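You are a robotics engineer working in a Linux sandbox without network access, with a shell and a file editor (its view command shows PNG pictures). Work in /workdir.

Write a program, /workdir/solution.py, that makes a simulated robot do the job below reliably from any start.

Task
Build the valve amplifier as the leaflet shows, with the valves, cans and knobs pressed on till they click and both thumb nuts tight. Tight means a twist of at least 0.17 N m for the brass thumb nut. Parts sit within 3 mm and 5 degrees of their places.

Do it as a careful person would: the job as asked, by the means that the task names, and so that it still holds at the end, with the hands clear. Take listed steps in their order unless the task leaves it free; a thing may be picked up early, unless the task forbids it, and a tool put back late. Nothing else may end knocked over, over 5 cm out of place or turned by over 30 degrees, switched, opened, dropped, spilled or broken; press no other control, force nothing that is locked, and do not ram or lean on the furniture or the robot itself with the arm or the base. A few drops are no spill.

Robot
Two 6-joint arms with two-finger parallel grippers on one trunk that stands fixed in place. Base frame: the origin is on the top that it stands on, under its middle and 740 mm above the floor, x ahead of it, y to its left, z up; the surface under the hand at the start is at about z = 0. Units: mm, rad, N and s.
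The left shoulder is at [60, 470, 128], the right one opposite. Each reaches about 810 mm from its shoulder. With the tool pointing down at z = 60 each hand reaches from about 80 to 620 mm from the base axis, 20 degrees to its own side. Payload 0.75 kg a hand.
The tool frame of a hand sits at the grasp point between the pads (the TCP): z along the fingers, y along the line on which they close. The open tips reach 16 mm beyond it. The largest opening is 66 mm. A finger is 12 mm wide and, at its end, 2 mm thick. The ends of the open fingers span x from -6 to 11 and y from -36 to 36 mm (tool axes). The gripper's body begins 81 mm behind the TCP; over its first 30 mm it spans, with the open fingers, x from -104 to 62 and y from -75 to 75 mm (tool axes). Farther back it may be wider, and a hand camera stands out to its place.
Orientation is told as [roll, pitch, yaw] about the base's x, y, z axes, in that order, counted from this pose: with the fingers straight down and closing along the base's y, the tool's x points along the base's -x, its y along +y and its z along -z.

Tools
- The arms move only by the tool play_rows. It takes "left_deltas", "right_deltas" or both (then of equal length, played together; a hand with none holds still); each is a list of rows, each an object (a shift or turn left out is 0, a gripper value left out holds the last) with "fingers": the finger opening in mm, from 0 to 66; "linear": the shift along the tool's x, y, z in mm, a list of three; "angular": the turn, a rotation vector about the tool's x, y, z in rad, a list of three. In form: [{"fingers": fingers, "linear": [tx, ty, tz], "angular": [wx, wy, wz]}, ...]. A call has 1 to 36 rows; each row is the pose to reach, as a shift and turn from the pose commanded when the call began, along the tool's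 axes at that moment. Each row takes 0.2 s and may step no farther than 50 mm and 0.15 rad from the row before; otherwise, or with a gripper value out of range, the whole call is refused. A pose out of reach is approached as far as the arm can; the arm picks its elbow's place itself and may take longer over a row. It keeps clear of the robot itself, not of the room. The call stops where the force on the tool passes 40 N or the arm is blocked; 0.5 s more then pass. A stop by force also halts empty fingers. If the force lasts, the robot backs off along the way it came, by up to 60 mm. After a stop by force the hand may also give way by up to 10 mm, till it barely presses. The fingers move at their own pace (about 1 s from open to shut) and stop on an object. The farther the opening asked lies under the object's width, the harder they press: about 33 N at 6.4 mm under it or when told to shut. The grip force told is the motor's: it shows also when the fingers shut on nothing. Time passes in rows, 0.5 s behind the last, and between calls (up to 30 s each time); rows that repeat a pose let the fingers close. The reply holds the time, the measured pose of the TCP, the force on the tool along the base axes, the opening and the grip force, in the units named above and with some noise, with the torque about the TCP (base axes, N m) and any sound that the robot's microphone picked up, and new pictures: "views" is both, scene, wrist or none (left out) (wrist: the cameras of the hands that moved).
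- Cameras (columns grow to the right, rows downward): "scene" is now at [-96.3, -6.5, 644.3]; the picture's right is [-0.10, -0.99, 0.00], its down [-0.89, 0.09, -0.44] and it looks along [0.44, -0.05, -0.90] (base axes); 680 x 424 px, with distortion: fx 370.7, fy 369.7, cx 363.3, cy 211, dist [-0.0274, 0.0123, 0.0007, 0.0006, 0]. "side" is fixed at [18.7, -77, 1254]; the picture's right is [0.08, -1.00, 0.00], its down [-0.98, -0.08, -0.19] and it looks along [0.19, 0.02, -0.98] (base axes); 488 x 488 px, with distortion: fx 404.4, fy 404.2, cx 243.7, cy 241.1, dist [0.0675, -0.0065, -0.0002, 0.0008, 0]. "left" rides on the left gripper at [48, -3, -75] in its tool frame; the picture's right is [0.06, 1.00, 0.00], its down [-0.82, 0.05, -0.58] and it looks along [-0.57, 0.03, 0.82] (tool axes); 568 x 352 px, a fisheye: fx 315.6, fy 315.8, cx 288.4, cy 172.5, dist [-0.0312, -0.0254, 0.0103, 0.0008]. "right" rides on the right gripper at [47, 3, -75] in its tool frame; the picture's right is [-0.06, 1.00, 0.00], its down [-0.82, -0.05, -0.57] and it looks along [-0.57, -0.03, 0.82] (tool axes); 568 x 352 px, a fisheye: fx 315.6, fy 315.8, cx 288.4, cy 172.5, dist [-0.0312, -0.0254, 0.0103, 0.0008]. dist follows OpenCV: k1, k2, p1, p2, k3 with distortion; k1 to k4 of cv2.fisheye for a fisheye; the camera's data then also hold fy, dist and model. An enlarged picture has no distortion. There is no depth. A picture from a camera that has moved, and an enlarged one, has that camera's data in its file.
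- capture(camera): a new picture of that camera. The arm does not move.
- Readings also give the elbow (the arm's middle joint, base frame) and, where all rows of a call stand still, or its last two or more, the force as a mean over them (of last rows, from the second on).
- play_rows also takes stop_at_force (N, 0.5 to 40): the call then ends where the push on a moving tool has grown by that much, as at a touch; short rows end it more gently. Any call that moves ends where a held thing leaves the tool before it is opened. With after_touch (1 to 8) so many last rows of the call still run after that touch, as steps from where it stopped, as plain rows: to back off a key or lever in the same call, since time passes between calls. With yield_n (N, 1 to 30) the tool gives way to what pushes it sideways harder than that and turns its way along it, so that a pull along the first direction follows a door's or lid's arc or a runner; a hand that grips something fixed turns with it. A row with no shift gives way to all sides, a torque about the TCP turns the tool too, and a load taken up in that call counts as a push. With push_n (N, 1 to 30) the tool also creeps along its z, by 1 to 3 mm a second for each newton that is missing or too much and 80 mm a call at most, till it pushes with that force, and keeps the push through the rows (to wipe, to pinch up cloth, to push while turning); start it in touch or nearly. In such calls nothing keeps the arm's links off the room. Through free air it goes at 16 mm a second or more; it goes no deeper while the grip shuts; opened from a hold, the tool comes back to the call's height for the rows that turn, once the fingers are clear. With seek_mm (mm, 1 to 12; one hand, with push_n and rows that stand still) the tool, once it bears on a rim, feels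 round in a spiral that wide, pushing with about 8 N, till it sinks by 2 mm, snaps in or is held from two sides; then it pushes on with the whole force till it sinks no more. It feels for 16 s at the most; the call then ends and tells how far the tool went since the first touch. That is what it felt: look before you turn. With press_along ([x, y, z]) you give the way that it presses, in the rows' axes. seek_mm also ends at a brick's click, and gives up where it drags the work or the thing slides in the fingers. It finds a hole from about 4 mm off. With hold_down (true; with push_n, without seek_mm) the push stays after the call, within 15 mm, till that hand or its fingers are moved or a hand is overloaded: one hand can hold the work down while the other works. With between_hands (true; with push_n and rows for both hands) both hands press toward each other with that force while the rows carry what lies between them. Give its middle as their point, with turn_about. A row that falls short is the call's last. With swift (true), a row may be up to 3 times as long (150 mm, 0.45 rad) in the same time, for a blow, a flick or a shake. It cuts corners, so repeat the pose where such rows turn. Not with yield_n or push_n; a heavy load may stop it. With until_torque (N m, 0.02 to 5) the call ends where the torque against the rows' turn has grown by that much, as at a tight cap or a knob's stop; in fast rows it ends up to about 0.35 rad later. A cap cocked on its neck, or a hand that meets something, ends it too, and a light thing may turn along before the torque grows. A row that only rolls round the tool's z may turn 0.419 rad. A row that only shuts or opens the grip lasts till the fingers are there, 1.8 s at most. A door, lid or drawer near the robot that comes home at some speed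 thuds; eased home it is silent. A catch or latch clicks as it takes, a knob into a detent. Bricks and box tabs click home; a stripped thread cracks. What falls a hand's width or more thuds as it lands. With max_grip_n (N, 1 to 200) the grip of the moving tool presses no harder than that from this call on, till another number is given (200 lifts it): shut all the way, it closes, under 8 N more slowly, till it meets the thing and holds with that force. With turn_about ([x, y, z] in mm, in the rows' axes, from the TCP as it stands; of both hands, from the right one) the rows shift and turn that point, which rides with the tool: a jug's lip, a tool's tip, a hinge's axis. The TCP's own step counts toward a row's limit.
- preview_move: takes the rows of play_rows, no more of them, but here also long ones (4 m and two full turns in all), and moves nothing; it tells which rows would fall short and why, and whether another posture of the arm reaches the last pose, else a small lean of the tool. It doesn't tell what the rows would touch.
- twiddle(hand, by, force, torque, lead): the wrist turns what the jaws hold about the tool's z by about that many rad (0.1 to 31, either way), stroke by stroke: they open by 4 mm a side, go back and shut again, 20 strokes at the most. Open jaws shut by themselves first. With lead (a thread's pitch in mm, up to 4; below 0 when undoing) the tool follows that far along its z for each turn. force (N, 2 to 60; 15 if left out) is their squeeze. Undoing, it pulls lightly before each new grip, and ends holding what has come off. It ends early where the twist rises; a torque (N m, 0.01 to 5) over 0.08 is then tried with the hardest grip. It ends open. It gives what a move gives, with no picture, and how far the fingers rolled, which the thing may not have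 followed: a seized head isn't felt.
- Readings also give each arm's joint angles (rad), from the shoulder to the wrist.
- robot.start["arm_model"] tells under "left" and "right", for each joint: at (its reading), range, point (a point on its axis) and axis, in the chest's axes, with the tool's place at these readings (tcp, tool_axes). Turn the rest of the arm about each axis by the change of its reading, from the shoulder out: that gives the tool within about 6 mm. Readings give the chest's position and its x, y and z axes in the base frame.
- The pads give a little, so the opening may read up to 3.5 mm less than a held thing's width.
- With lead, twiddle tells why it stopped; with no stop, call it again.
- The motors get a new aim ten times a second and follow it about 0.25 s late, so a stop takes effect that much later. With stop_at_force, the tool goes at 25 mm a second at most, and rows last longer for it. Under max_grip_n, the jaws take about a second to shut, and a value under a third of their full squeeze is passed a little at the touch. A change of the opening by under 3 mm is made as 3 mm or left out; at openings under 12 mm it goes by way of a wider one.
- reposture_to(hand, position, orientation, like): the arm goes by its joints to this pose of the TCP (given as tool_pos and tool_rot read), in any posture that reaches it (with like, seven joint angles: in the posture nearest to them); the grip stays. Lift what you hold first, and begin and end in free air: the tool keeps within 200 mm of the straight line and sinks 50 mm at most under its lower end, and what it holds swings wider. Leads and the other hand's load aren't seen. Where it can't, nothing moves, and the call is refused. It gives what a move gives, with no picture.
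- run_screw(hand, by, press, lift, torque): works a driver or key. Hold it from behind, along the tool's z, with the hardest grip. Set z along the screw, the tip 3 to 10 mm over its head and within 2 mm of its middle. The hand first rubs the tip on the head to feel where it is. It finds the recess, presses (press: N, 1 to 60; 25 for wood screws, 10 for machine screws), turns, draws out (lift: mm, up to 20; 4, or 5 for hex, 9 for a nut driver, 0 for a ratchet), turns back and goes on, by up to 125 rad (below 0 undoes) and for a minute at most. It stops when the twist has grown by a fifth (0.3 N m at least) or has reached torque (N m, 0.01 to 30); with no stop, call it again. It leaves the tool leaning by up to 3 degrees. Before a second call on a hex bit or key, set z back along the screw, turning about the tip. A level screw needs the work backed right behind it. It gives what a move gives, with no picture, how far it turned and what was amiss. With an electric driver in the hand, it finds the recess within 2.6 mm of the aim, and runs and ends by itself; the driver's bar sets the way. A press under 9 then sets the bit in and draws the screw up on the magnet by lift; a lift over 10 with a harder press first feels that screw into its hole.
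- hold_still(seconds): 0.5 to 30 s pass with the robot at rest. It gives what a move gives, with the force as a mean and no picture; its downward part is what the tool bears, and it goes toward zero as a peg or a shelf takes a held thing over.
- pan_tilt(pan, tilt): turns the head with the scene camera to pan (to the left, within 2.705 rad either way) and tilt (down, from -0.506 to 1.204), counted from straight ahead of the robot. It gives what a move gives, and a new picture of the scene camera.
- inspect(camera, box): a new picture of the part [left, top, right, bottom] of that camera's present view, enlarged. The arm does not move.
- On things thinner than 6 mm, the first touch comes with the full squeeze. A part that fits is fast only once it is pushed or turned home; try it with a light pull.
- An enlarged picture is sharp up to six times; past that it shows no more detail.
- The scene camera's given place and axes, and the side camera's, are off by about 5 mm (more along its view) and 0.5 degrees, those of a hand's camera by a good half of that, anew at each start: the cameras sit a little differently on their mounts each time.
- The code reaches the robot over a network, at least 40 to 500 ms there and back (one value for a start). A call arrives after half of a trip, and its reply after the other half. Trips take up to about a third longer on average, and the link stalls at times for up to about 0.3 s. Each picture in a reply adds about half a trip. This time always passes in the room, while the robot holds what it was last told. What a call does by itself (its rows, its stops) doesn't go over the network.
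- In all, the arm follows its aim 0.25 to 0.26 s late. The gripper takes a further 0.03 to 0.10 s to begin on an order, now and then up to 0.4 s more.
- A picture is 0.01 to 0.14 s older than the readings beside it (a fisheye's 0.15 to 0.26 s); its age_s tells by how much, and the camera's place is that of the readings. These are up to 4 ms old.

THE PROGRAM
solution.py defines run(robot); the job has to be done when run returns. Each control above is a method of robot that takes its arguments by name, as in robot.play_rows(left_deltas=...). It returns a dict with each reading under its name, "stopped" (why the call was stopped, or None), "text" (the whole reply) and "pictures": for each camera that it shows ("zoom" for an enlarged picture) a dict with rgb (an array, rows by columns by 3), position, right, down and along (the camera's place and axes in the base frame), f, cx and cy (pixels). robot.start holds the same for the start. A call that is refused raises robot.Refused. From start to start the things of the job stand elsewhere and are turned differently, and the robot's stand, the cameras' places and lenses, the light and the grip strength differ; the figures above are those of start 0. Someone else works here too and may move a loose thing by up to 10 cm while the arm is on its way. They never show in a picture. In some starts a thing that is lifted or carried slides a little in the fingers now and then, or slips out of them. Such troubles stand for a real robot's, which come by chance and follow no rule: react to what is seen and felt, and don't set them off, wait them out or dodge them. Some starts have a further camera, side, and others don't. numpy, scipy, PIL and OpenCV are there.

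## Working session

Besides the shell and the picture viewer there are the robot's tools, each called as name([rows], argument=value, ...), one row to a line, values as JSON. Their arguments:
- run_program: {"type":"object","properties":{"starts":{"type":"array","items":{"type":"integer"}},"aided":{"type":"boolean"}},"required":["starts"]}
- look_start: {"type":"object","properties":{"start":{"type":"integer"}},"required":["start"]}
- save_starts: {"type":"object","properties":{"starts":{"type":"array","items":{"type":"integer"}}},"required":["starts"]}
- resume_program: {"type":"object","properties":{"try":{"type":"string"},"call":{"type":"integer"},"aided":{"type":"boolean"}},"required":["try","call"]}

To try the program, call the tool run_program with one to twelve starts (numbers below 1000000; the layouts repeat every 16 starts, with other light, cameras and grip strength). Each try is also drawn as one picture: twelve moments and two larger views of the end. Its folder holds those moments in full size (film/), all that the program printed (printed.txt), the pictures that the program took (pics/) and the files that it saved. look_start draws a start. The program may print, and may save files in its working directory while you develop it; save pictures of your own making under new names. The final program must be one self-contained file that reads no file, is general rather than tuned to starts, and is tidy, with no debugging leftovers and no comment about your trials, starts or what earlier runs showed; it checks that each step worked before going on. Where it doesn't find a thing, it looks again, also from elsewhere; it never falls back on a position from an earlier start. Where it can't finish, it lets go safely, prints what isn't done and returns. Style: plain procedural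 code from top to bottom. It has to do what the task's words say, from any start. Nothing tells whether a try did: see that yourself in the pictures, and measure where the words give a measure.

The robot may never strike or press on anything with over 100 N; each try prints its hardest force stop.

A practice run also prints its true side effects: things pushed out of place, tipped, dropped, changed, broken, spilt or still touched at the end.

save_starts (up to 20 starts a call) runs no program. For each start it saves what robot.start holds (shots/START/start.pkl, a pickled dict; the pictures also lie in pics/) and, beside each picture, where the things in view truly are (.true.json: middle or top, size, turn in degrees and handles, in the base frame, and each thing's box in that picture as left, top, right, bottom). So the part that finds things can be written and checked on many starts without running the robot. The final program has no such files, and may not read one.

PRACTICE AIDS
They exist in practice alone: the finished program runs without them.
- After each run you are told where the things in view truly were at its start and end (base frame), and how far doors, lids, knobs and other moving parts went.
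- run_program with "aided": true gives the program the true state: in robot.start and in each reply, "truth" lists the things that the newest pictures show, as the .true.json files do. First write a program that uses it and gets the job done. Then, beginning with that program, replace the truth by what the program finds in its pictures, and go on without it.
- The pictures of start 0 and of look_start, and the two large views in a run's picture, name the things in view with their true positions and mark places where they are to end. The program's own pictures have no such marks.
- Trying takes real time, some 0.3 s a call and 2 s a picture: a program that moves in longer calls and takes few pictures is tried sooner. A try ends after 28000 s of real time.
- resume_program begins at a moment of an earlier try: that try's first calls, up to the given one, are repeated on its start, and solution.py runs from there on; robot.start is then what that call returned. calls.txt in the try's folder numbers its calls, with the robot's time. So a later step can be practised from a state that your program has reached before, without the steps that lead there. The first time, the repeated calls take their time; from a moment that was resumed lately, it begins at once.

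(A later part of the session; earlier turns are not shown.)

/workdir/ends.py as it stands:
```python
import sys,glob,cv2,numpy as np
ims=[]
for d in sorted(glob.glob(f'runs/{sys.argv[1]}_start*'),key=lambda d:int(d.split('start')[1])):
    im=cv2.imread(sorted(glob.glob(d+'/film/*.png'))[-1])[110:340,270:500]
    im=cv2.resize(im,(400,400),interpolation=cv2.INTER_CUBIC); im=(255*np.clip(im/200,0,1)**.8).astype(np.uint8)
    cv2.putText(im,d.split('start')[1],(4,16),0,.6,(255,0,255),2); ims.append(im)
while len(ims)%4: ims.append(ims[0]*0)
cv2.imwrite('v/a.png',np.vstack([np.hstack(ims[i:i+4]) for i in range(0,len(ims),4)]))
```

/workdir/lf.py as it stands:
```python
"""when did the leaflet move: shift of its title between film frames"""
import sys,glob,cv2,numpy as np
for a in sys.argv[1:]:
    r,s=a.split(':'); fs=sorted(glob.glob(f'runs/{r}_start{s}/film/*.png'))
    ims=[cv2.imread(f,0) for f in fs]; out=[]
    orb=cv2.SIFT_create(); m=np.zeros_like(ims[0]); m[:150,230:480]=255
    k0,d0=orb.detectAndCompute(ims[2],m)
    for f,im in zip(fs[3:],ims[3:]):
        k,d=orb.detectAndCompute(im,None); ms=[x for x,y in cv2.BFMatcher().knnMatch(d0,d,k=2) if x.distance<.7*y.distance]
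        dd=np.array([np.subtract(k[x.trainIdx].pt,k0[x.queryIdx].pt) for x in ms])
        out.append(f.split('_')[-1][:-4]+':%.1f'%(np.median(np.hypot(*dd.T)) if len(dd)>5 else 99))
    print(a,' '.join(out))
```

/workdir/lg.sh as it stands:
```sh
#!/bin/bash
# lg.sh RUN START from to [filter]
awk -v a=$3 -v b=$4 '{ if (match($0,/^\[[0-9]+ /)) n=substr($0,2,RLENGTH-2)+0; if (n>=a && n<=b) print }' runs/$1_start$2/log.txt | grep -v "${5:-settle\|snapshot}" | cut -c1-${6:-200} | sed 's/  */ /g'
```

```bash
cd /workdir; ls -d runs/043* runs/044*; for s in $(ls -d runs/044_start* | sed 's/.*start//'); do echo "== $s"; ./lg.sh 044 $s 0 9999 "travel\|snap\|PRINT\|survey\|reached\|last look\|turn \|settle" 170 | grep -i "grip \|TROUBLE\|set down\|held\|closed" | head -24; done
```

```text
runs/043_start109
runs/043_start117
runs/043_start118
runs/043_start121
runs/043_start54
runs/043_start73
runs/043_start83
runs/043_start87
runs/044_start102
runs/044_start105
runs/044_start118
runs/044_start121
runs/044_start41
runs/044_start54
runs/044_start73
== 102
[71 148s] grip right to fit it 19.00 lean 0.00 0.01 room 0.55 0.55 17.06 cost 0.00 reach 0.56 495.55
[79 173s] closed right 23.90 [ 0.18 -0.99 17.12]
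[83 180s] held right [0.51 0.62] [ 0.12 1.27 -0.03 -0. 0. 0. ] [0.56, 0.56, 0.56, 0.55, 0.56]
[88 184s] set down right [ 155. -140. 7.] [0. 0. 1.] [-0. -0. 1.] 47.30 [ 0. 0. -1.] 8
[93 196s] held right [0.44 0.21] [ 0.72 0.17 0.4 -0. 0.01 0. ] [0.32, 0.32, 0.29, 0.28, 0.26]
[105 218s] grip right to move it 19.78 lean 0.63 0.63 room 11.76 11.76 17.07 cost 28.51 reach 0.43 517.63
[113 238s] closed right 23.40 [-7.83 -1.1 18.7 ]
[118 240s] set down right [ 155. -210. 7.] [0. 0. 1.] [-0. 0. 1.] 60.71 [-0. -0.59 -0.81] 14
[126 264s] held right [0.65 0. ] [-1.15 1.46 -0.36 -0. 0.01 0. ] [0.32, 0.32, 0.32, 0.31, 0.32]
[137 281s] grip right to fit it 19.00 lean 0.00 0.01 room 26.05 26.05 27.20 cost 0.00 reach 0.52 335.39
[145 296s] closed right 23.10 [-0.9 -0.78 18.22]
[149 301s] held right [0.5 0.62] [ 0.11 0.88 0.66 0. -0.03 0. ] [0.56, 0.56, 0.56, 0.56, 0.56]
[156 308s] set down right [ 140. -150. 7.] [0. 0. 1.] [-0. 0. 1.] 61.55 [-0.03 0.01 -1. ] 8
[162 322s] held right [0.44 0.28] [ 0.18 0.29 0.28 -0. 0.03 0. ] [0.36, 0.32, 0.35, 0.19, 0.36]
== 105
[71 142s] grip right to move it 25.90 lean 0.79 0.79 room 7.29 7.29 17.27 cost 26.71 reach 0.11 466.83
[79 169s] closed right 51.60 [11.35 0.17 25.26]
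[84 171s] set down right [ 140. -145. 25.] [0. 0. 1.] [-0. -0. 1.] 54.92 [ 0.5 0.5 -0.71] 16
[88 192s] TROUBLE the output transformer slipped out of the right hand 
[122 266s] grip right to fit it 42.00 lean 0.00 0.01 room 21.26 21.26 30.00 cost 0.00 reach 0.47 224.37
[130 284s] closed right 45.80 [-0.07 2.43 43. ]
[134 292s] held right [0.52 0.68] [-0.16 -2.56 4.38 -0. 0.03 -0. ] [0.6, 0.59, 0.6, 0.6, 0.6]
[137 295s] held right [0.51 0.37] [-0.28 0.95 -0.71 0. 0. 0. ] [0.44, 0.43, 0.44, 0.42, 0.4]
[143 300s] set down right [ 310. -370. 25.] [0. 0. 1.] [-0. 0. 1.] 49.75 [ 0.02 -0.03 -1. ] 8
[149 314s] held right [0.54 0.39] [ 1.14 -0.23 -0.21 -0.01 -0.01 0.01] [0.47, 0.47, 0.47, 0.47, 0.47]
== 118
[71 154s] grip right to fit it 19.00 lean 0.00 0.02 room -1.25 -1.25 16.69 cost 0.00 reach 0.55 497.74
[80 182s] closed right 24.00 [-0.2 -0.37 18.04]
[84 189s] held right [0.48 0.48] [-0.1 0.94 0.61 0. -0.02 -0. ] [0.48, 0.48, 0.48, 0.48, 0.48]
[92 199s] set down right [165. -30. 7.] [0. 0. 1.] [-0. -0. 1.] 61.45 [-0.02 0. -1. ] 8
[99 215s] held right [0.47 0. ] [ 1.38 -0.22 -0.07 0. 0. 0. ] [0.23, 0.2, 0.2, 0.2, 0.23]
[110 237s] grip right to move it 19.78 lean 0.63 0.61 room 14.22 14.22 18.62 cost 28.43 reach 0.37 534.87
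[119 261s] closed right 23.20 [-9.2 -1.8 17.89]
[124 263s] set down right [ 145. -125. 7.] [0. 0. 1.] [0. 0. 1.] 60.83 [ 0. -0.59 -0.81] 14
[125 278s] TROUBLE the thumb nut slipped out of the right hand 
[159 355s] grip right to fit it 19.00 lean 0.00 0.00 room 12.02 12.02 25.16 cost 0.00 reach 0.34 458.79
[170 376s] closed right 23.20 [-0.05 0.01 17.44]
[174 382s] held right [0.44 0.53] [-0.84 -0.31 2.63 -0. -0.03 0. ] [0.49, 0.49, 0.49, 0.49, 0.49]
[181 389s] set down right [160. 10. 7.] [0. 0. 1.] [-0. -0. 1.] 61.39 [-0.03 -0. -1. ] 8
[188 404s] held right [0.6 0. ] [-0.33 0.71 2.4 0. 0.14 -0. ] [0.3, 0.29, 0.25, 0.25, 0.3]
== 121
[71 135s] grip right to move it 25.90 lean 0.79 0.78 room 4.96 4.96 15.03 cost 26.69 reach 0.11 466.20
[78 156s] closed right 51.80 [12.24 -0.15 23.65]
[83 158s] set down right [ 135. -105. 25.] [0. 0. 1.] [-0. 0. 1.] 49.54 [ 0.71 -0. -0.71] 16
[90 179s] held right [0.64 0.55] [-0.91 0.13 1.84 0. -0.04 0. ] [0.6, 0.6, 0.6, 0.6, 0.59]
[102 198s] grip right to fit it 42.00 lean 0.00 0.01 room 31.57 30.00 30.00 cost 0.00 reach 0.46 222.92
[112 219s] closed right 51.80 [ 2.3 -0.58 42.57]
[116 226s] held right [0.72 0.62] [-0.55 0.89 0.28 0. 0.01 -0. ] [0.67, 0.67, 0.67, 0.67, 0.67]
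[124 234s] set down right [ 135. -185. 25.] [0. 0. 1.] [0. 0. 1.] 49.72 [ 0.01 0. -1. ] 8
[131 246s] held right [0.69 0.3 ] [ 0.18 -0.03 -0.42 0. 0. 0. ] [0.5, 0.5, 0.49, 0.49, 0.5]
== 41
[71 140s] grip right to move it 38.24 lean 0.79 0.78 room 6.63 6.63 14.26 cost 30.19 reach 0.13 471.29
[81 167s] closed right 51.60 [-23.96 -0.37 28.98]
[86 169s] set down right [145. -95. 25.] [0. 0. 1.] [0. 0. 1.] 53.78 [ 0.5 0.5 -0.71] 16
[94 196s] held right [0.54 0.62] [0.4 0.65 0.93 0. 0.01 0.01] [0.58, 0.58, 0.58, 0.58, 0.58]
[105 213s] grip right to fit it 42.00 lean 0.00 0.01 room 32.38 28.11 30.00 cost 0.00 reach 0.46 223.59
[114 234s] closed right 51.60 [-1.81 -1.23 43.16]
[118 242s] held right [0.69 0.66] [-0.28 0.55 0.89 -0. 0.01 0.01] [0.68, 0.68, 0.68, 0.68, 0.68]
[125 249s] set down right [ 145. -185. 25.] [0. 0. 1.] [0. 0. 1.] 55.42 [-0. 0. -1.] 8
[130 258s] held right [0.73 0.36] [ 0.42 -0.02 -0.29 0. 0. 0. ] [0.54, 0.55, 0.54, 0.55, 0.55]
== 54
[71 147s] grip right to fit it 19.00 lean 0.00 0.01 room 2.06 2.06 17.45 cost 0.00 reach 0.56 496.81
[82 178s] closed right 23.80 [-0.38 0.57 18.36]
[86 185s] held right [0.54 0.66] [ 0.23 -1.05 -0.15 0. -0. 0. ] [0.6, 0.6, 0.6, 0.6, 0.59]
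[94 194s] set down right [135. -85. 7.] [0. 0. 1.] [-0. 0. 1.] 61.57 [-0. 0. -1.] 8
[101 209s] held right [0.51 0. ] [-0.81 0.5 0.19 -0. 0.02 0. ] [0.25, 0.25, 0.25, 0.25, 0.25]
[113 231s] grip right to move it 19.78 lean 0.63 0.62 room 12.12 12.12 18.55 cost 28.49 reach 0.43 517.30
[123 255s] closed right 23.00 [-9.2 -2.93 21.31]
[128 257s] set down right [ 150. -215. 7.] [0. 0. 1.] [-0. 0. 1.] 60.72 [-0.01 -0.59 -0.81] 14
[136 280s] held right [0.66 0. ] [-1.43 2.32 0.77 0. -0.01 -0. ] [0.33, 0.32, 0.33, 0.34, 0.33]
[147 296s] grip right to fit it 19.00 lean 0.00 0.00 room 13.21 13.21 30.00 cost 0.00 reach 0.62 395.42
[156 313s] closed right 23.80 [-0.09 -0.08 20.29]
[160 318s] held right [0.53 0.68] [-0.58 -0.44 -0.2 -0. -0.02 0. ] [0.6, 0.6, 0.6, 0.6, 0.6]
[165 322s] set down right [145. -70. 7.] [0. 0. 1.] [-0. -0. 1.] 61.56 [-0.02 0. -1. ] 8
[169 331s] held right [0.49 0. ] [-1.11 1.01 0.42 -0. 0.03 0. ] [0.24, 0.22, 0.24, 0.17, 0.24]
== 73
[71 129s] grip right to move it 25.90 lean 0.79 0.80 room 4.23 4.23 14.58 cost 26.78 reach 0.10 463.50
[79 154s] closed right 51.80 [10.78 0.74 23. ]
[84 155s] set down right [145. -95. 25.] [0. 0. 1.] [0. 0. 1.] 55.64 [ 0.5 0.5 -0.71] 16
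[92 177s] held right [0.3 0.63] [ 2.54 -1.24 0.52 -0.01 0.02 0.01] [0.4, 0.39, 0.38, 0.39, 0.37]
[103 193s] grip right to fit it 42.00 lean 0.00 0.01 room 21.44 21.44 24.60 cost 0.00 reach 0.69 383.23
[114 216s] closed right 45.90 [ 1.38 -1.47 41.02]
[118 223s] held right [0.41 0.26] [-0.03 1.63 0.85 -0.01 -0. -0. ] [0.33, 0.33, 0.33, 0.33, 0.31]
[126 231s] set down right [145. -95. 25.] [0. 0. 1.] [ 0. -0. 1.] 58.33 [ 0. -0. -1.] 8
[133 243s] held right [0.13 0.57] [-5.12 -0.89 -3.07 0. 0.29 -0. ] [0.3, 0.3, 0.28, 0.18, 0.18]
```

run_program(starts=[138,139,140,141,150,153,146,148,149,160,169,166])

```text
start 138: the program ran to its end; ended at 2381 s after 1260 calls; force stops 0; side effects: none; picture: runs/046_start138/film.png
truly, at the start (base frame, mm): amplifier chassis middle [313.0, -98.0, 57.0], turned -86.0 degrees; valve guard middle [479.0, -100.0, 19.0], turned -89.0 degrees; output transformer middle [437.0, -341.0, 25.0], turned -37.0 degrees; valve shield middle [262.0, -472.0, 33.0], turned -174.0 degrees; guard spacer middle [191.0, -429.0, 26.0], turned -23.0 degrees; output transformer middle [301.0, -380.0, 25.0], turned 147.0 degrees; valve shield middle [587.0, -458.0, 33.0], turned -104.0 degrees; guard spacer middle [165.0, -347.0, 26.0], turned -48.0 degrees; rectifier valve middle [402.0, 332.0, 16.0], turned 44.0 degrees; capacitor can middle [232.0, 292.0, 15.0], turned 53.0 degrees; capacitor can middle [496.0, 277.0, 15.0], turned -89.0 degrees; input valve middle [593.0, 235.0, 15.0], turned 164.0 degrees; input valve middle [439.0, 195.0, 42.0], turned 78.0 degrees; power valve middle [497.0, 136.0, 15.0], turned 118.0 degrees; power valve middle [210.0, 163.0, 15.0], turned -119.0 degrees; brass thumb nut middle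 [96.0, -311.0, 7.0], turned 158.0 degrees
truly, at the end (base frame, mm): amplifier chassis middle [313.0, -98.0, 57.0], turned -86.0 degrees; valve guard middle [305.0, -99.0, 99.0], turned -86.0 degrees; output transformer middle [383.0, -213.0, 70.0], turned -86.0 degrees; valve shield middle [303.0, -68.0, 78.0], turned -130.0 degrees; guard spacer middle [315.0, -240.0, 71.0], turned -79.0 degrees; output transformer middle [367.0, 26.0, 70.0], turned -86.0 degrees; valve shield middle [307.0, -127.0, 78.0], turned -80.0 degrees; guard spacer middle [295.0, 45.0, 71.0], turned 137.0 degrees; rectifier valve middle [375.0, -94.0, 96.0], turned 35.0 degrees; capacitor can middle [372.0, -42.0, 82.0], turned 3.0 degrees; capacitor can middle [379.0, -145.0, 82.0], turned -18.0 degrees; input valve middle [303.0, -68.0, 81.0], turned 32.0 degrees; input valve middle [307.0, -128.0, 81.0], turned -114.0 degrees; power valve middle [311.0, -186.0, 91.0], turned 84.0 degrees; power valve middle [299.0, -10.0, 91.0], turned 103.0 degrees; brass thumb nut middle [315.0, -241.0, 109.0], turned -4.0 degrees
Trouble: the output transformer does not sit fast in its place
Trouble: the input valve slipped out of the left hand
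Trouble: the valve guard does not sit fast in its place

start 139: the program ran to its end; ended at 2221 s after 1123 calls; force stops 0; side effects: none; picture: runs/046_start139/film.png
truly, at the start (base frame, mm): amplifier chassis middle [320.0, -95.0, 57.0], turned -86.0 degrees; valve guard middle [480.0, -115.0, 19.0], turned -90.0 degrees; output transformer middle [334.0, -375.0, 25.0], turned 72.0 degrees; valve shield middle [239.0, -358.0, 33.0], turned 61.0 degrees; guard spacer middle [143.0, -122.0, 26.0], turned 158.0 degrees; output transformer middle [504.0, -473.0, 25.0], turned -176.0 degrees; valve shield middle [534.0, -362.0, 33.0], turned -130.0 degrees; guard spacer middle [68.0, -297.0, 26.0], turned 24.0 degrees; rectifier valve middle [437.0, 307.0, 16.0], turned -111.0 degrees; capacitor can middle [503.0, 105.0, 15.0], turned -54.0 degrees; capacitor can middle [365.0, 131.0, 43.0], turned -71.0 degrees; input valve middle [181.0, 263.0, 14.0], turned -142.0 degrees; input valve middle [523.0, 203.0, 15.0], turned 126.0 degrees; power valve middle [523.0, 259.0, 15.0], turned -176.0 degrees; power valve middle [193.0, 191.0, 15.0], turned -25.0 degrees; brass thumb nut middle [363.0, -528.0, 7.0], turned 117.0 degrees
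truly, at the end (base frame, mm): amplifier chassis middle [320.0, -95.0, 57.0], turned -86.0 degrees; valve guard middle [313.0, -95.0, 99.0], turned 94.0 degrees; output transformer middle [374.0, 29.0, 70.0], turned -86.0 degrees; valve shield middle [310.0, -65.0, 78.0], turned 45.0 degrees; guard spacer middle [303.0, 47.0, 71.0], turned -164.0 degrees; output transformer middle [389.0, -209.0, 70.0], turned -86.0 degrees; valve shield middle [314.0, -125.0, 78.0], turned -50.0 degrees; guard spacer middle [322.0, -237.0, 71.0], turned 39.0 degrees; rectifier valve middle [382.0, -90.0, 96.0], turned -38.0 degrees; capacitor can middle [379.0, -39.0, 82.0], turned 23.0 degrees; capacitor can middle [386.0, -142.0, 82.0], turned -88.0 degrees; input valve middle [314.0, -125.0, 81.0], turned 54.0 degrees; input valve middle [310.0, -65.0, 81.0], turned -7.0 degrees; power valve middle [307.0, -7.0, 91.0], turned 55.0 degrees; power valve middle [318.0, -183.0, 91.0], turned 135.0 degrees; brass thumb nut middle [303.0, 48.0, 109.0], turned 39.0 degrees

start 140: the program ran to its end; ended at 2416 s after 1175 calls; force stops 0; side effects: none; picture: runs/046_start140/film.png
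truly, at the start (base frame, mm): amplifier chassis middle [315.0, -100.0, 57.0], turned -90.0 degrees; valve guard middle [483.0, -131.0, 19.0], turned -93.0 degrees; output transformer middle [473.0, -415.0, 25.0], turned -20.0 degrees; valve shield middle [396.0, -384.0, 33.0], turned -88.0 degrees; guard spacer middle [499.0, -349.0, 26.0], turned 119.0 degrees; output transformer middle [445.0, -507.0, 25.0], turned -79.0 degrees; valve shield middle [305.0, -455.0, 33.0], turned 83.0 degrees; guard spacer middle [157.0, -300.0, 26.0], turned -27.0 degrees; rectifier valve middle [495.0, 270.0, 16.0], turned 139.0 degrees; capacitor can middle [230.0, 131.0, 15.0], turned 179.0 degrees; capacitor can middle [121.0, -16.0, 15.0], turned -97.0 degrees; input valve middle [148.0, 194.0, 15.0], turned 135.0 degrees; input valve middle [290.0, 340.0, 15.0], turned -87.0 degrees; power valve middle [534.0, 151.0, 15.0], turned -4.0 degrees; power valve middle [420.0, 312.0, 15.0], turned 180.0 degrees; brass thumb nut middle [343.0, -376.0, 7.0], turned -174.0 degrees
truly, at the end (base frame, mm): amplifier chassis middle [315.0, -100.0, 57.0], turned -90.0 degrees; valve guard middle [307.0, -99.0, 99.0], turned -90.0 degrees; output transformer middle [376.0, -219.0, 70.0], turned 90.0 degrees; valve shield middle [307.0, -69.0, 78.0], turned -107.0 degrees; guard spacer middle [307.0, 43.0, 71.0], turned -51.0 degrees; output transformer middle [376.0, 20.0, 70.0], turned -90.0 degrees; valve shield middle [307.0, -131.0, 78.0], turned 93.0 degrees; guard spacer middle [307.0, -243.0, 71.0], turned -106.0 degrees; rectifier valve middle [377.0, -100.0, 96.0], turned 55.0 degrees; capacitor can middle [377.0, -152.0, 82.0], turned 143.0 degrees; capacitor can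 middle [377.0, -48.0, 82.0], turned 5.0 degrees; input valve middle [307.0, -70.0, 81.0], turned 64.0 degrees; input valve middle [307.0, -130.0, 81.0], turned 76.0 degrees; power valve middle [307.0, -188.0, 91.0], turned 112.0 degrees; power valve middle [307.0, -12.0, 91.0], turned 48.0 degrees; brass thumb nut middle [307.0, -243.0, 109.0], turned -125.0 degrees
Trouble: the thumb nut has been moved

start 141: the program ran to its end; ended at 1995 s after 1093 calls; force stops 0; side effects: none; picture: runs/046_start141/film.png
truly, at the start (base frame, mm): amplifier chassis middle [247.0, -119.0, 57.0], turned -88.0 degrees; valve guard middle [398.0, -104.0, 19.0], turned -89.0 degrees; output transformer middle [539.0, -362.0, 25.0], turned -171.0 degrees; valve shield middle [322.0, -392.0, 33.0], turned 177.0 degrees; guard spacer middle [199.0, -443.0, 26.0], turned 86.0 degrees; output transformer middle [397.0, -411.0, 25.0], turned -89.0 degrees; valve shield middle [356.0, -491.0, 33.0], turned -130.0 degrees; guard spacer middle [380.0, -306.0, 26.0], turned 174.0 degrees; rectifier valve middle [69.0, 102.0, 16.0], turned 89.0 degrees; capacitor can middle [229.0, 335.0, 15.0], turned 108.0 degrees; capacitor can middle [440.0, 100.0, 15.0], turned 101.0 degrees; input valve middle [489.0, 172.0, 15.0], turned 177.0 degrees; input valve middle [510.0, 253.0, 15.0], turned -141.0 degrees; power valve middle [329.0, 320.0, 15.0], turned 176.0 degrees; power valve middle [121.0, 264.0, 15.0], turned 123.0 degrees; brass thumb nut middle [207.0, -387.0, 7.0], turned -7.0 degrees
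truly, at the end (base frame, mm): amplifier chassis middle [247.0, -119.0, 57.0], turned -88.0 degrees; valve guard middle [238.0, -120.0, 99.0], turned 92.0 degrees; output transformer middle [311.0, -237.0, 70.0], turned -88.0 degrees; valve shield middle [237.0, -90.0, 78.0], turned -131.0 degrees; guard spacer middle [234.0, 23.0, 71.0], turned 145.0 degrees; output transformer middle [304.0, 2.0, 70.0], turned -88.0 degrees; valve shield middle [240.0, -148.0, 78.0], turned -68.0 degrees; guard spacer middle [243.0, -262.0, 71.0], turned -132.0 degrees; rectifier valve middle [309.0, -117.0, 96.0], turned 149.0 degrees; capacitor can middle [307.0, -65.0, 82.0], turned 23.0 degrees; capacitor can middle [310.0, -169.0, 82.0], turned 1.0 degrees; input valve middle [239.0, -149.0, 81.0], turned 19.0 degrees; input valve middle [238.0, -90.0, 81.0], turned -6.0 degrees; power valve middle [236.0, -32.0, 91.0], turned 69.0 degrees; power valve middle [241.0, -207.0, 91.0], turned 22.0 degrees; brass thumb nut middle [234.0, 23.0, 109.0], turned -44.0 degrees
Trouble: the fingers met something before they were round the capacitor can

start 150: the program ran to its end; ended at 2122 s after 1169 calls; force stops 0; side effects: none; picture: runs/046_start150/film.png
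truly, at the start (base frame, mm): amplifier chassis middle [315.0, -100.0, 57.0], turned -90.0 degrees; valve guard middle [475.0, -70.0, 19.0], turned -89.0 degrees; output transformer middle [469.0, -341.0, 25.0], turned 42.0 degrees; valve shield middle [326.0, -352.0, 33.0], turned 139.0 degrees; guard spacer middle [455.0, -423.0, 26.0], turned 20.0 degrees; output transformer middle [492.0, -492.0, 25.0], turned -44.0 degrees; valve shield middle [299.0, -424.0, 33.0], turned 164.0 degrees; guard spacer middle [397.0, -431.0, 26.0], turned -90.0 degrees; rectifier valve middle [376.0, 327.0, 16.0], turned 11.0 degrees; capacitor can middle [372.0, 128.0, 43.0], turned 178.0 degrees; capacitor can middle [213.0, 263.0, 15.0], turned 98.0 degrees; input valve middle [508.0, 296.0, 15.0], turned -164.0 degrees; input valve middle [113.0, 93.0, 15.0], turned -117.0 degrees; power valve middle [194.0, 146.0, 15.0], turned 102.0 degrees; power valve middle [565.0, 150.0, 15.0], turned -44.0 degrees; brass thumb nut middle [618.0, -407.0, 7.0], turned 3.0 degrees
truly, at the end (base frame, mm): amplifier chassis middle [315.0, -100.0, 57.0], turned -90.0 degrees; valve guard middle [308.0, -99.0, 99.0], turned -90.0 degrees; output transformer middle [377.0, 20.0, 70.0], turned -90.0 degrees; valve shield middle [307.0, -129.0, 78.0], turned 98.0 degrees; guard spacer middle [307.0, -242.0, 71.0], turned 71.0 degrees; output transformer middle [377.0, -219.0, 70.0], turned 90.0 degrees; valve shield middle [307.0, -69.0, 78.0], turned -156.0 degrees; guard spacer middle [307.0, 43.0, 71.0], turned -40.0 degrees; rectifier valve middle [377.0, -100.0, 96.0], turned 80.0 degrees; capacitor can middle [377.0, -152.0, 82.0], turned 163.0 degrees; capacitor can middle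 [377.0, -48.0, 82.0], turned 9.0 degrees; input valve middle [307.0, -70.0, 81.0], turned 17.0 degrees; input valve middle [307.0, -130.0, 81.0], turned 57.0 degrees; power valve middle [307.0, -12.0, 91.0], turned 96.0 degrees; power valve middle [307.0, -188.0, 91.0], turned 60.0 degrees; brass thumb nut middle [307.0, -243.0, 109.0], turned 142.0 degrees
Trouble: the output transformer has been moved

start 153: the program ran to its end; ended at 2115 s after 1177 calls; force stops 0; side effects: none; picture: runs/046_start153/film.png
truly, at the start (base frame, mm): amplifier chassis middle [295.0, -129.0, 57.0], turned 89.0 degrees; valve guard middle [473.0, -103.0, 19.0], turned -88.0 degrees; output transformer middle [654.0, -369.0, 25.0], turned 121.0 degrees; valve shield middle [490.0, -390.0, 33.0], turned -100.0 degrees; guard spacer middle [338.0, -422.0, 26.0], turned 149.0 degrees; output transformer middle [271.0, -398.0, 25.0], turned 41.0 degrees; valve shield middle [190.0, -457.0, 33.0], turned 109.0 degrees; guard spacer middle [418.0, -444.0, 26.0], turned -91.0 degrees; rectifier valve middle [484.0, 115.0, 16.0], turned -92.0 degrees; capacitor can middle [504.0, 307.0, 15.0], turned 15.0 degrees; capacitor can middle [509.0, 235.0, 15.0], turned 78.0 degrees; input valve middle [527.0, 172.0, 15.0], turned -174.0 degrees; input valve middle [246.0, 142.0, 15.0], turned -148.0 degrees; power valve middle [138.0, 13.0, 15.0], turned -112.0 degrees; power valve middle [170.0, 259.0, 15.0], turned -159.0 degrees; brass thumb nut middle [145.0, -334.0, 7.0], turned 113.0 degrees
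truly, at the end (base frame, mm): amplifier chassis middle [295.0, -129.0, 57.0], turned 89.0 degrees; valve guard middle [303.0, -129.0, 99.0], turned -91.0 degrees; output transformer middle [235.0, -8.0, 70.0], turned 89.0 degrees; valve shield middle [303.0, -159.0, 78.0], turned -81.0 degrees; guard spacer middle [301.0, -272.0, 71.0], turned -172.0 degrees; output transformer middle [232.0, -247.0, 70.0], turned 89.0 degrees; valve shield middle [303.0, -99.0, 78.0], turned 57.0 degrees; guard spacer middle [306.0, 14.0, 71.0], turned -69.0 degrees; rectifier valve middle [233.0, -128.0, 96.0], turned 46.0 degrees; capacitor can middle [232.0, -180.0, 82.0], turned 19.0 degrees; capacitor can middle [234.0, -76.0, 82.0], turned -20.0 degrees; input valve middle [303.0, -99.0, 81.0], turned 16.0 degrees; input valve middle [303.0, -159.0, 81.0], turned 32.0 degrees; power valve middle [304.0, -41.0, 91.0], turned 78.0 degrees; power valve middle [302.0, -217.0, 91.0], turned 28.0 degrees; brass thumb nut middle [305.0, 14.0, 109.0], turned -71.0 degrees
Trouble: the place is out of reach

start 146: the program ran to its end; ended at 2357 s after 1288 calls; force stops 0; side effects: none; picture: runs/046_start146/film.png
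truly, at the start (base frame, mm): amplifier chassis middle [329.0, -108.0, 57.0], turned -92.0 degrees; valve guard middle [478.0, -100.0, 19.0], turned -90.0 degrees; output transformer middle [484.0, -315.0, 25.0], turned 56.0 degrees; valve shield middle [315.0, -485.0, 33.0], turned 23.0 degrees; guard spacer middle [124.0, -214.0, 26.0], turned -19.0 degrees; output transformer middle [544.0, -443.0, 25.0], turned -120.0 degrees; valve shield middle [356.0, -365.0, 33.0], turned 2.0 degrees; guard spacer middle [180.0, -102.0, 26.0], turned -26.0 degrees; rectifier valve middle [328.0, 325.0, 16.0], turned 164.0 degrees; capacitor can middle [105.0, 128.0, 15.0], turned 137.0 degrees; capacitor can middle [506.0, 143.0, 15.0], turned 98.0 degrees; input valve middle [495.0, 234.0, 15.0], turned 172.0 degrees; input valve middle [475.0, 351.0, 15.0], turned 102.0 degrees; power valve middle [497.0, 172.0, 45.0], turned -10.0 degrees; power valve middle [191.0, 280.0, 15.0], turned 92.0 degrees; brass thumb nut middle [51.0, -332.0, 7.0], turned 162.0 degrees
truly, at the end (base frame, mm): amplifier chassis middle [329.0, -108.0, 57.0], turned -92.0 degrees; valve guard middle [321.0, -108.0, 99.0], turned 88.0 degrees; output transformer middle [387.0, -229.0, 70.0], turned 88.0 degrees; valve shield middle [319.0, -137.0, 78.0], turned 20.0 degrees; guard spacer middle [316.0, -250.0, 71.0], turned -90.0 degrees; output transformer middle [394.0, 10.0, 70.0], turned -92.0 degrees; valve shield middle [321.0, -77.0, 78.0], turned 40.0 degrees; guard spacer middle [326.0, 35.0, 71.0], turned -78.0 degrees; rectifier valve middle [391.0, -109.0, 96.0], turned 63.0 degrees; capacitor can middle [392.0, -58.0, 82.0], turned 7.0 degrees; capacitor can middle [389.0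, -161.0, 82.0], turned -60.0 degrees; input valve middle [320.0, -137.0, 81.0], turned -9.0 degrees; input valve middle [322.0, -77.0, 81.0], turned -73.0 degrees; power valve middle [318.0, -195.0, 91.0], turned 136.0 degrees; power valve middle [323.0, -19.0, 91.0], turned 53.0 degrees; brass thumb nut middle [316.0, -250.0, 109.0], turned 10.0 degrees
Trouble: the power valve slipped out of the left hand
Trouble: the guard spacer slipped out of the right hand
Trouble: the valve guard slipped out of the right hand
Trouble: the knob has been moved

start 148: the program ran to its end; ended at 2091 s after 1135 calls; force stops 0; side effects: none; picture: runs/046_start148/film.png
truly, at the start (base frame, mm): amplifier chassis middle [197.0, -178.0, 57.0], turned -180.0 degrees; valve guard middle [456.0, -125.0, 19.0], turned -89.0 degrees; output transformer middle [472.0, -394.0, 25.0], turned 161.0 degrees; valve shield middle [400.0, -489.0, 33.0], turned -13.0 degrees; guard spacer middle [296.0, -444.0, 26.0], turned -164.0 degrees; output transformer middle [204.0, -474.0, 25.0], turned 4.0 degrees; valve shield middle [195.0, -383.0, 33.0], turned -14.0 degrees; guard spacer middle [450.0, -318.0, 26.0], turned -84.0 degrees; rectifier valve middle [201.0, 12.0, 16.0], turned -161.0 degrees; capacitor can middle [302.0, 312.0, 15.0], turned 139.0 degrees; capacitor can middle [571.0, 185.0, 15.0], turned -148.0 degrees; input valve middle [222.0, 182.0, 14.0], turned 96.0 degrees; input valve middle [155.0, 232.0, 15.0], turned -119.0 degrees; power valve middle [112.0, -5.0, 15.0], turned -87.0 degrees; power valve middle [358.0, 37.0, 15.0], turned -47.0 degrees; brass thumb nut middle [552.0, -432.0, 7.0], turned -139.0 degrees
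truly, at the end (base frame, mm): amplifier chassis middle [197.0, -178.0, 57.0], turned -180.0 degrees; valve guard middle [197.0, -170.0, 99.0], turned 0.0 degrees; output transformer middle [317.0, -239.0, 70.0], turned -180.0 degrees; valve shield middle [166.0, -170.0, 78.0], turned 77.0 degrees; guard spacer middle [340.0, -169.0, 71.0], turned -153.0 degrees; output transformer middle [78.0, -241.0, 70.0], turned 0.0 degrees; valve shield middle [227.0, -169.0, 78.0], turned -13.0 degrees; guard spacer middle [54.0, -172.0, 71.0], turned -37.0 degrees; rectifier valve middle [197.0, -240.0, 96.0], turned 84.0 degrees; capacitor can middle [249.0, -240.0, 82.0], turned 79.0 degrees; capacitor can middle [145.0, -241.0, 82.0], turned 80.0 degrees; input valve middle [167.0, -171.0, 81.0], turned -168.0 degrees; input valve middle [227.0, -170.0, 81.0], turned 86.0 degrees; power valve middle [109.0, -171.0, 91.0], turned 53.0 degrees; power valve middle [285.0, -170.0, 91.0], turned 33.0 degrees; brass thumb nut middle [54.0, -171.0, 109.0], turned -137.0 degrees
Trouble: the output transformer slipped out of the right hand
Trouble: the thumb nut has been moved

start 149: the program ran to its end; ended at 2259 s after 1059 calls; force stops 0; side effects: none; picture: runs/046_start149/film.png
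truly, at the start (base frame, mm): amplifier chassis middle [210.0, -101.0, 57.0], turned -91.0 degrees; valve guard middle [458.0, -76.0, 19.0], turned -95.0 degrees; output transformer middle [626.0, -389.0, 25.0], turned -75.0 degrees; valve shield middle [325.0, -391.0, 33.0], turned 114.0 degrees; guard spacer middle [268.0, -506.0, 26.0], turned 168.0 degrees; output transformer middle [516.0, -438.0, 25.0], turned 0.0 degrees; valve shield middle [394.0, -426.0, 33.0], turned -89.0 degrees; guard spacer middle [140.0, -325.0, 26.0], turned 101.0 degrees; rectifier valve middle [483.0, 144.0, 50.0], turned 104.0 degrees; capacitor can middle [426.0, 325.0, 15.0], turned 180.0 degrees; capacitor can middle [117.0, 171.0, 15.0], turned -88.0 degrees; input valve middle [248.0, 327.0, 15.0], turned 72.0 degrees; input valve middle [365.0, 344.0, 15.0], turned 131.0 degrees; power valve middle [554.0, 221.0, 15.0], turned 46.0 degrees; power valve middle [217.0, 130.0, 15.0], turned -47.0 degrees; brass thumb nut middle [346.0, -181.0, 7.0], turned 111.0 degrees
truly, at the end (base frame, mm): amplifier chassis middle [210.0, -101.0, 57.0], turned -91.0 degrees; valve guard middle [203.0, -100.0, 99.0], turned 89.0 degrees; output transformer middle [271.0, -221.0, 70.0], turned -90.0 degrees; valve shield middle [202.0, -70.0, 78.0], turned -106.0 degrees; guard spacer middle [201.0, -243.0, 71.0], turned -168.0 degrees; output transformer middle [272.0, 18.0, 70.0], turned -91.0 degrees; valve shield middle [202.0, -131.0, 78.0], turned -5.0 degrees; guard spacer middle [204.0, 43.0, 71.0], turned 103.0 degrees; rectifier valve middle [272.0, -101.0, 96.0], turned -16.0 degrees; capacitor can middle [272.0, -153.0, 82.0], turned -159.0 degrees; capacitor can middle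 [273.0, -49.0, 82.0], turned 10.0 degrees; input valve middle [202.0, -131.0, 81.0], turned 5.0 degrees; input valve middle [202.0, -71.0, 81.0], turned -151.0 degrees; power valve middle [203.0, -13.0, 91.0], turned 120.0 degrees; power valve middle [201.0, -189.0, 91.0], turned 99.0 degrees; brass thumb nut middle [201.0, -244.0, 109.0], turned 41.0 degrees

start 160: the program ran to its end; ended at 2178 s after 1128 calls; force stops 0; side effects: none; picture: runs/046_start160/film.png
truly, at the start (base frame, mm): amplifier chassis middle [247.0, -153.0, 57.0], turned -178.0 degrees; valve guard middle [478.0, -101.0, 19.0], turned -93.0 degrees; output transformer middle [507.0, -389.0, 25.0], turned 93.0 degrees; valve shield middle [346.0, -376.0, 33.0], turned -163.0 degrees; guard spacer middle [311.0, -477.0, 26.0], turned -139.0 degrees; output transformer middle [615.0, -507.0, 25.0], turned -157.0 degrees; valve shield middle [190.0, -410.0, 33.0], turned 74.0 degrees; guard spacer middle [361.0, -287.0, 26.0], turned -63.0 degrees; rectifier valve middle [208.0, 152.0, 16.0], turned 64.0 degrees; capacitor can middle [451.0, 79.0, 15.0], turned -7.0 degrees; capacitor can middle [468.0, 304.0, 15.0], turned 89.0 degrees; input valve middle [222.0, 7.0, 15.0], turned -71.0 degrees; input valve middle [142.0, 108.0, 15.0], turned 65.0 degrees; power valve middle [351.0, 23.0, 15.0], turned -11.0 degrees; power valve middle [252.0, 139.0, 15.0], turned 163.0 degrees; brass thumb nut middle [230.0, -340.0, 7.0], turned -162.0 degrees
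truly, at the end (base frame, mm): amplifier chassis middle [247.0, -153.0, 57.0], turned -178.0 degrees; valve guard middle [246.0, -145.0, 99.0], turned 2.0 degrees; output transformer middle [369.0, -210.0, 70.0], turned -178.0 degrees; valve shield middle [216.0, -146.0, 78.0], turned -102.0 degrees; guard spacer middle [390.0, -140.0, 71.0], turned -91.0 degrees; output transformer middle [130.0, -218.0, 70.0], turned 2.0 degrees; valve shield middle [276.0, -145.0, 78.0], turned 58.0 degrees; guard spacer middle [104.0, -149.0, 71.0], turned -29.0 degrees; rectifier valve middle [249.0, -215.0, 96.0], turned 92.0 degrees; capacitor can middle [197.0, -217.0, 82.0], turned 82.0 degrees; capacitor can middle [301.0, -213.0, 82.0], turned -55.0 degrees; input valve middle [276.0, -144.0, 81.0], turned 58.0 degrees; input valve middle [217.0, -146.0, 81.0], turned 106.0 degrees; power valve middle [334.0, -142.0, 91.0], turned 88.0 degrees; power valve middle [159.0, -148.0, 91.0], turned 171.0 degrees; brass thumb nut middle [104.0, -150.0, 109.0], turned -171.0 degrees
Trouble: the output transformer has been moved

start 169: the program ran to its end; ended at 2182 s after 1168 calls; force stops 0; side effects: none; picture: runs/046_start169/film.png
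truly, at the start (base frame, mm): amplifier chassis middle [295.0, -129.0, 57.0], turned 89.0 degrees; valve guard middle [473.0, -103.0, 19.0], turned -88.0 degrees; output transformer middle [654.0, -369.0, 25.0], turned 121.0 degrees; valve shield middle [490.0, -390.0, 33.0], turned -100.0 degrees; guard spacer middle [338.0, -422.0, 26.0], turned 149.0 degrees; output transformer middle [271.0, -398.0, 25.0], turned 41.0 degrees; valve shield middle [190.0, -457.0, 33.0], turned 109.0 degrees; guard spacer middle [418.0, -444.0, 26.0], turned -91.0 degrees; rectifier valve middle [484.0, 115.0, 16.0], turned -92.0 degrees; capacitor can middle [504.0, 307.0, 15.0], turned 15.0 degrees; capacitor can middle [509.0, 235.0, 15.0], turned 78.0 degrees; input valve middle [527.0, 172.0, 15.0], turned -174.0 degrees; input valve middle [246.0, 142.0, 15.0], turned -148.0 degrees; power valve middle [138.0, 13.0, 15.0], turned -112.0 degrees; power valve middle [170.0, 259.0, 15.0], turned -159.0 degrees; brass thumb nut middle [145.0, -334.0, 7.0], turned 113.0 degrees
truly, at the end (base frame, mm): amplifier chassis middle [295.0, -129.0, 57.0], turned 89.0 degrees; valve guard middle [303.0, -128.0, 99.0], turned -91.0 degrees; output transformer middle [235.0, -9.0, 70.0], turned -91.0 degrees; valve shield middle [302.0, -159.0, 78.0], turned -82.0 degrees; guard spacer middle [306.0, 14.0, 71.0], turned 112.0 degrees; output transformer middle [232.0, -247.0, 70.0], turned 89.0 degrees; valve shield middle [304.0, -98.0, 78.0], turned 58.0 degrees; guard spacer middle [301.0, -272.0, 71.0], turned -84.0 degrees; rectifier valve middle [233.0, -128.0, 96.0], turned 111.0 degrees; capacitor can middle [232.0, -180.0, 82.0], turned -84.0 degrees; capacitor can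 middle [234.0, -76.0, 82.0], turned -21.0 degrees; input valve middle [304.0, -99.0, 81.0], turned 26.0 degrees; input valve middle [303.0, -159.0, 81.0], turned 38.0 degrees; power valve middle [304.0, -41.0, 91.0], turned 138.0 degrees; power valve middle [302.0, -217.0, 91.0], turned 107.0 degrees; brass thumb nut middle [305.0, 14.0, 109.0], turned 33.0 degrees
Trouble: the capacitor can slipped out of the left hand

start 166: the program ran to its end; ended at 2439 s after 1304 calls; force stops 0; side effects: none; picture: runs/046_start166/film.png
truly, at the start (base frame, mm): amplifier chassis middle [315.0, -100.0, 57.0], turned -90.0 degrees; valve guard middle [475.0, -70.0, 19.0], turned -89.0 degrees; output transformer middle [469.0, -341.0, 25.0], turned 42.0 degrees; valve shield middle [326.0, -352.0, 33.0], turned 139.0 degrees; guard spacer middle [455.0, -423.0, 26.0], turned 20.0 degrees; output transformer middle [492.0, -493.0, 25.0], turned -44.0 degrees; valve shield middle [298.0, -424.0, 33.0], turned 164.0 degrees; guard spacer middle [397.0, -431.0, 26.0], turned -90.0 degrees; rectifier valve middle [376.0, 327.0, 16.0], turned 11.0 degrees; capacitor can middle [372.0, 128.0, 43.0], turned 178.0 degrees; capacitor can middle [213.0, 263.0, 15.0], turned 98.0 degrees; input valve middle [508.0, 296.0, 15.0], turned -164.0 degrees; input valve middle [113.0, 93.0, 15.0], turned -117.0 degrees; power valve middle [194.0, 146.0, 15.0], turned 102.0 degrees; power valve middle [565.0, 150.0, 15.0], turned -44.0 degrees; brass thumb nut middle [617.0, -407.0, 7.0], turned 3.0 degrees
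truly, at the end (base frame, mm): amplifier chassis middle [315.0, -100.0, 57.0], turned -90.0 degrees; valve guard middle [307.0, -99.0, 99.0], turned -90.0 degrees; output transformer middle [377.0, 21.0, 70.0], turned -90.0 degrees; valve shield middle [306.0, -70.0, 78.0], turned 156.0 degrees; guard spacer middle [307.0, -242.0, 71.0], turned 55.0 degrees; output transformer middle [376.0, -220.0, 70.0], turned -90.0 degrees; valve shield middle [307.0, -129.0, 78.0], turned 134.0 degrees; guard spacer middle [307.0, 43.0, 71.0], turned -67.0 degrees; rectifier valve middle [377.0, -100.0, 96.0], turned 79.0 degrees; capacitor can middle [377.0, -152.0, 82.0], turned 179.0 degrees; capacitor can middle [377.0, -48.0, 82.0], turned 11.0 degrees; input valve middle [307.0, -70.0, 81.0], turned 19.0 degrees; input valve middle [307.0, -130.0, 81.0], turned 67.0 degrees; power valve middle [307.0, -12.0, 91.0], turned 22.0 degrees; power valve middle [307.0, -188.0, 91.0], turned 74.0 degrees; brass thumb nut middle [307.0, -243.0, 109.0], turned -104.0 degrees
Trouble: the power valve has been moved
Trouble: the valve shield slipped out of the right hand
```

```bash
cd /workdir; python3 ends.py 046; cp v/a.png v/e046.png; python3 lf.py $(ls -d runs/046_start* | sed 's/.*start/046:/')
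```

```text
046:138 258s:0.0 359s:0.0 586s:0.0 805s:0.0 1168s:0.0 1362s:0.0 1681s:0.0 1981s:0.0 2381s:0.2
046:139 228s:0.0 358s:0.0 547s:0.0 754s:0.0 980s:0.0 1208s:0.0 1493s:0.0 1837s:0.0 2221s:0.3
046:140 212s:0.0 349s:0.0 536s:0.0 862s:0.0 1063s:0.0 1310s:0.0 1620s:0.0 1994s:0.0 2416s:0.3
046:141 195s:0.0 316s:0.0 498s:0.0 697s:0.0 956s:0.0 1180s:0.0 1454s:0.0 1700s:0.0 1995s:0.2
046:146 229s:0.0 356s:0.0 558s:0.0 864s:0.0 1067s:0.0 1322s:0.0 1629s:0.0 2007s:0.0 2357s:0.3
046:148 215s:0.0 340s:0.0 524s:0.0 721s:0.0 992s:0.0 1233s:0.0 1518s:0.0 1779s:0.0 2091s:0.3
046:149 212s:0.0 331s:0.0 511s:0.0 792s:0.0 1031s:0.0 1272s:0.0 1490s:0.0 1836s:0.0 2259s:0.2
046:150 222s:0.0 353s:0.0 487s:0.0 740s:0.0 1022s:0.0 1264s:0.0 1477s:0.0 1818s:0.0 2122s:0.3
046:153 213s:0.0 335s:0.5 516s:0.5 711s:0.4 928s:0.4 1143s:0.4 1410s:0.5 1739s:0.5 2115s:0.5
046:160 246s:0.0 344s:0.0 529s:0.0 729s:0.0 1052s:0.1 1232s:0.0 1519s:0.0 1779s:0.0 2178s:0.3
046:166 246s:0.0 395s:0.1 615s:0.0 850s:0.0 1110s:0.0 1365s:0.0 1683s:0.0 2076s:0.0 2439s:0.3
046:169 211s:0.0 351s:0.0 492s:0.0 755s:0.0 986s:0.0 1224s:0.0 1525s:0.0 1787s:0.0 2182s:0.3
```

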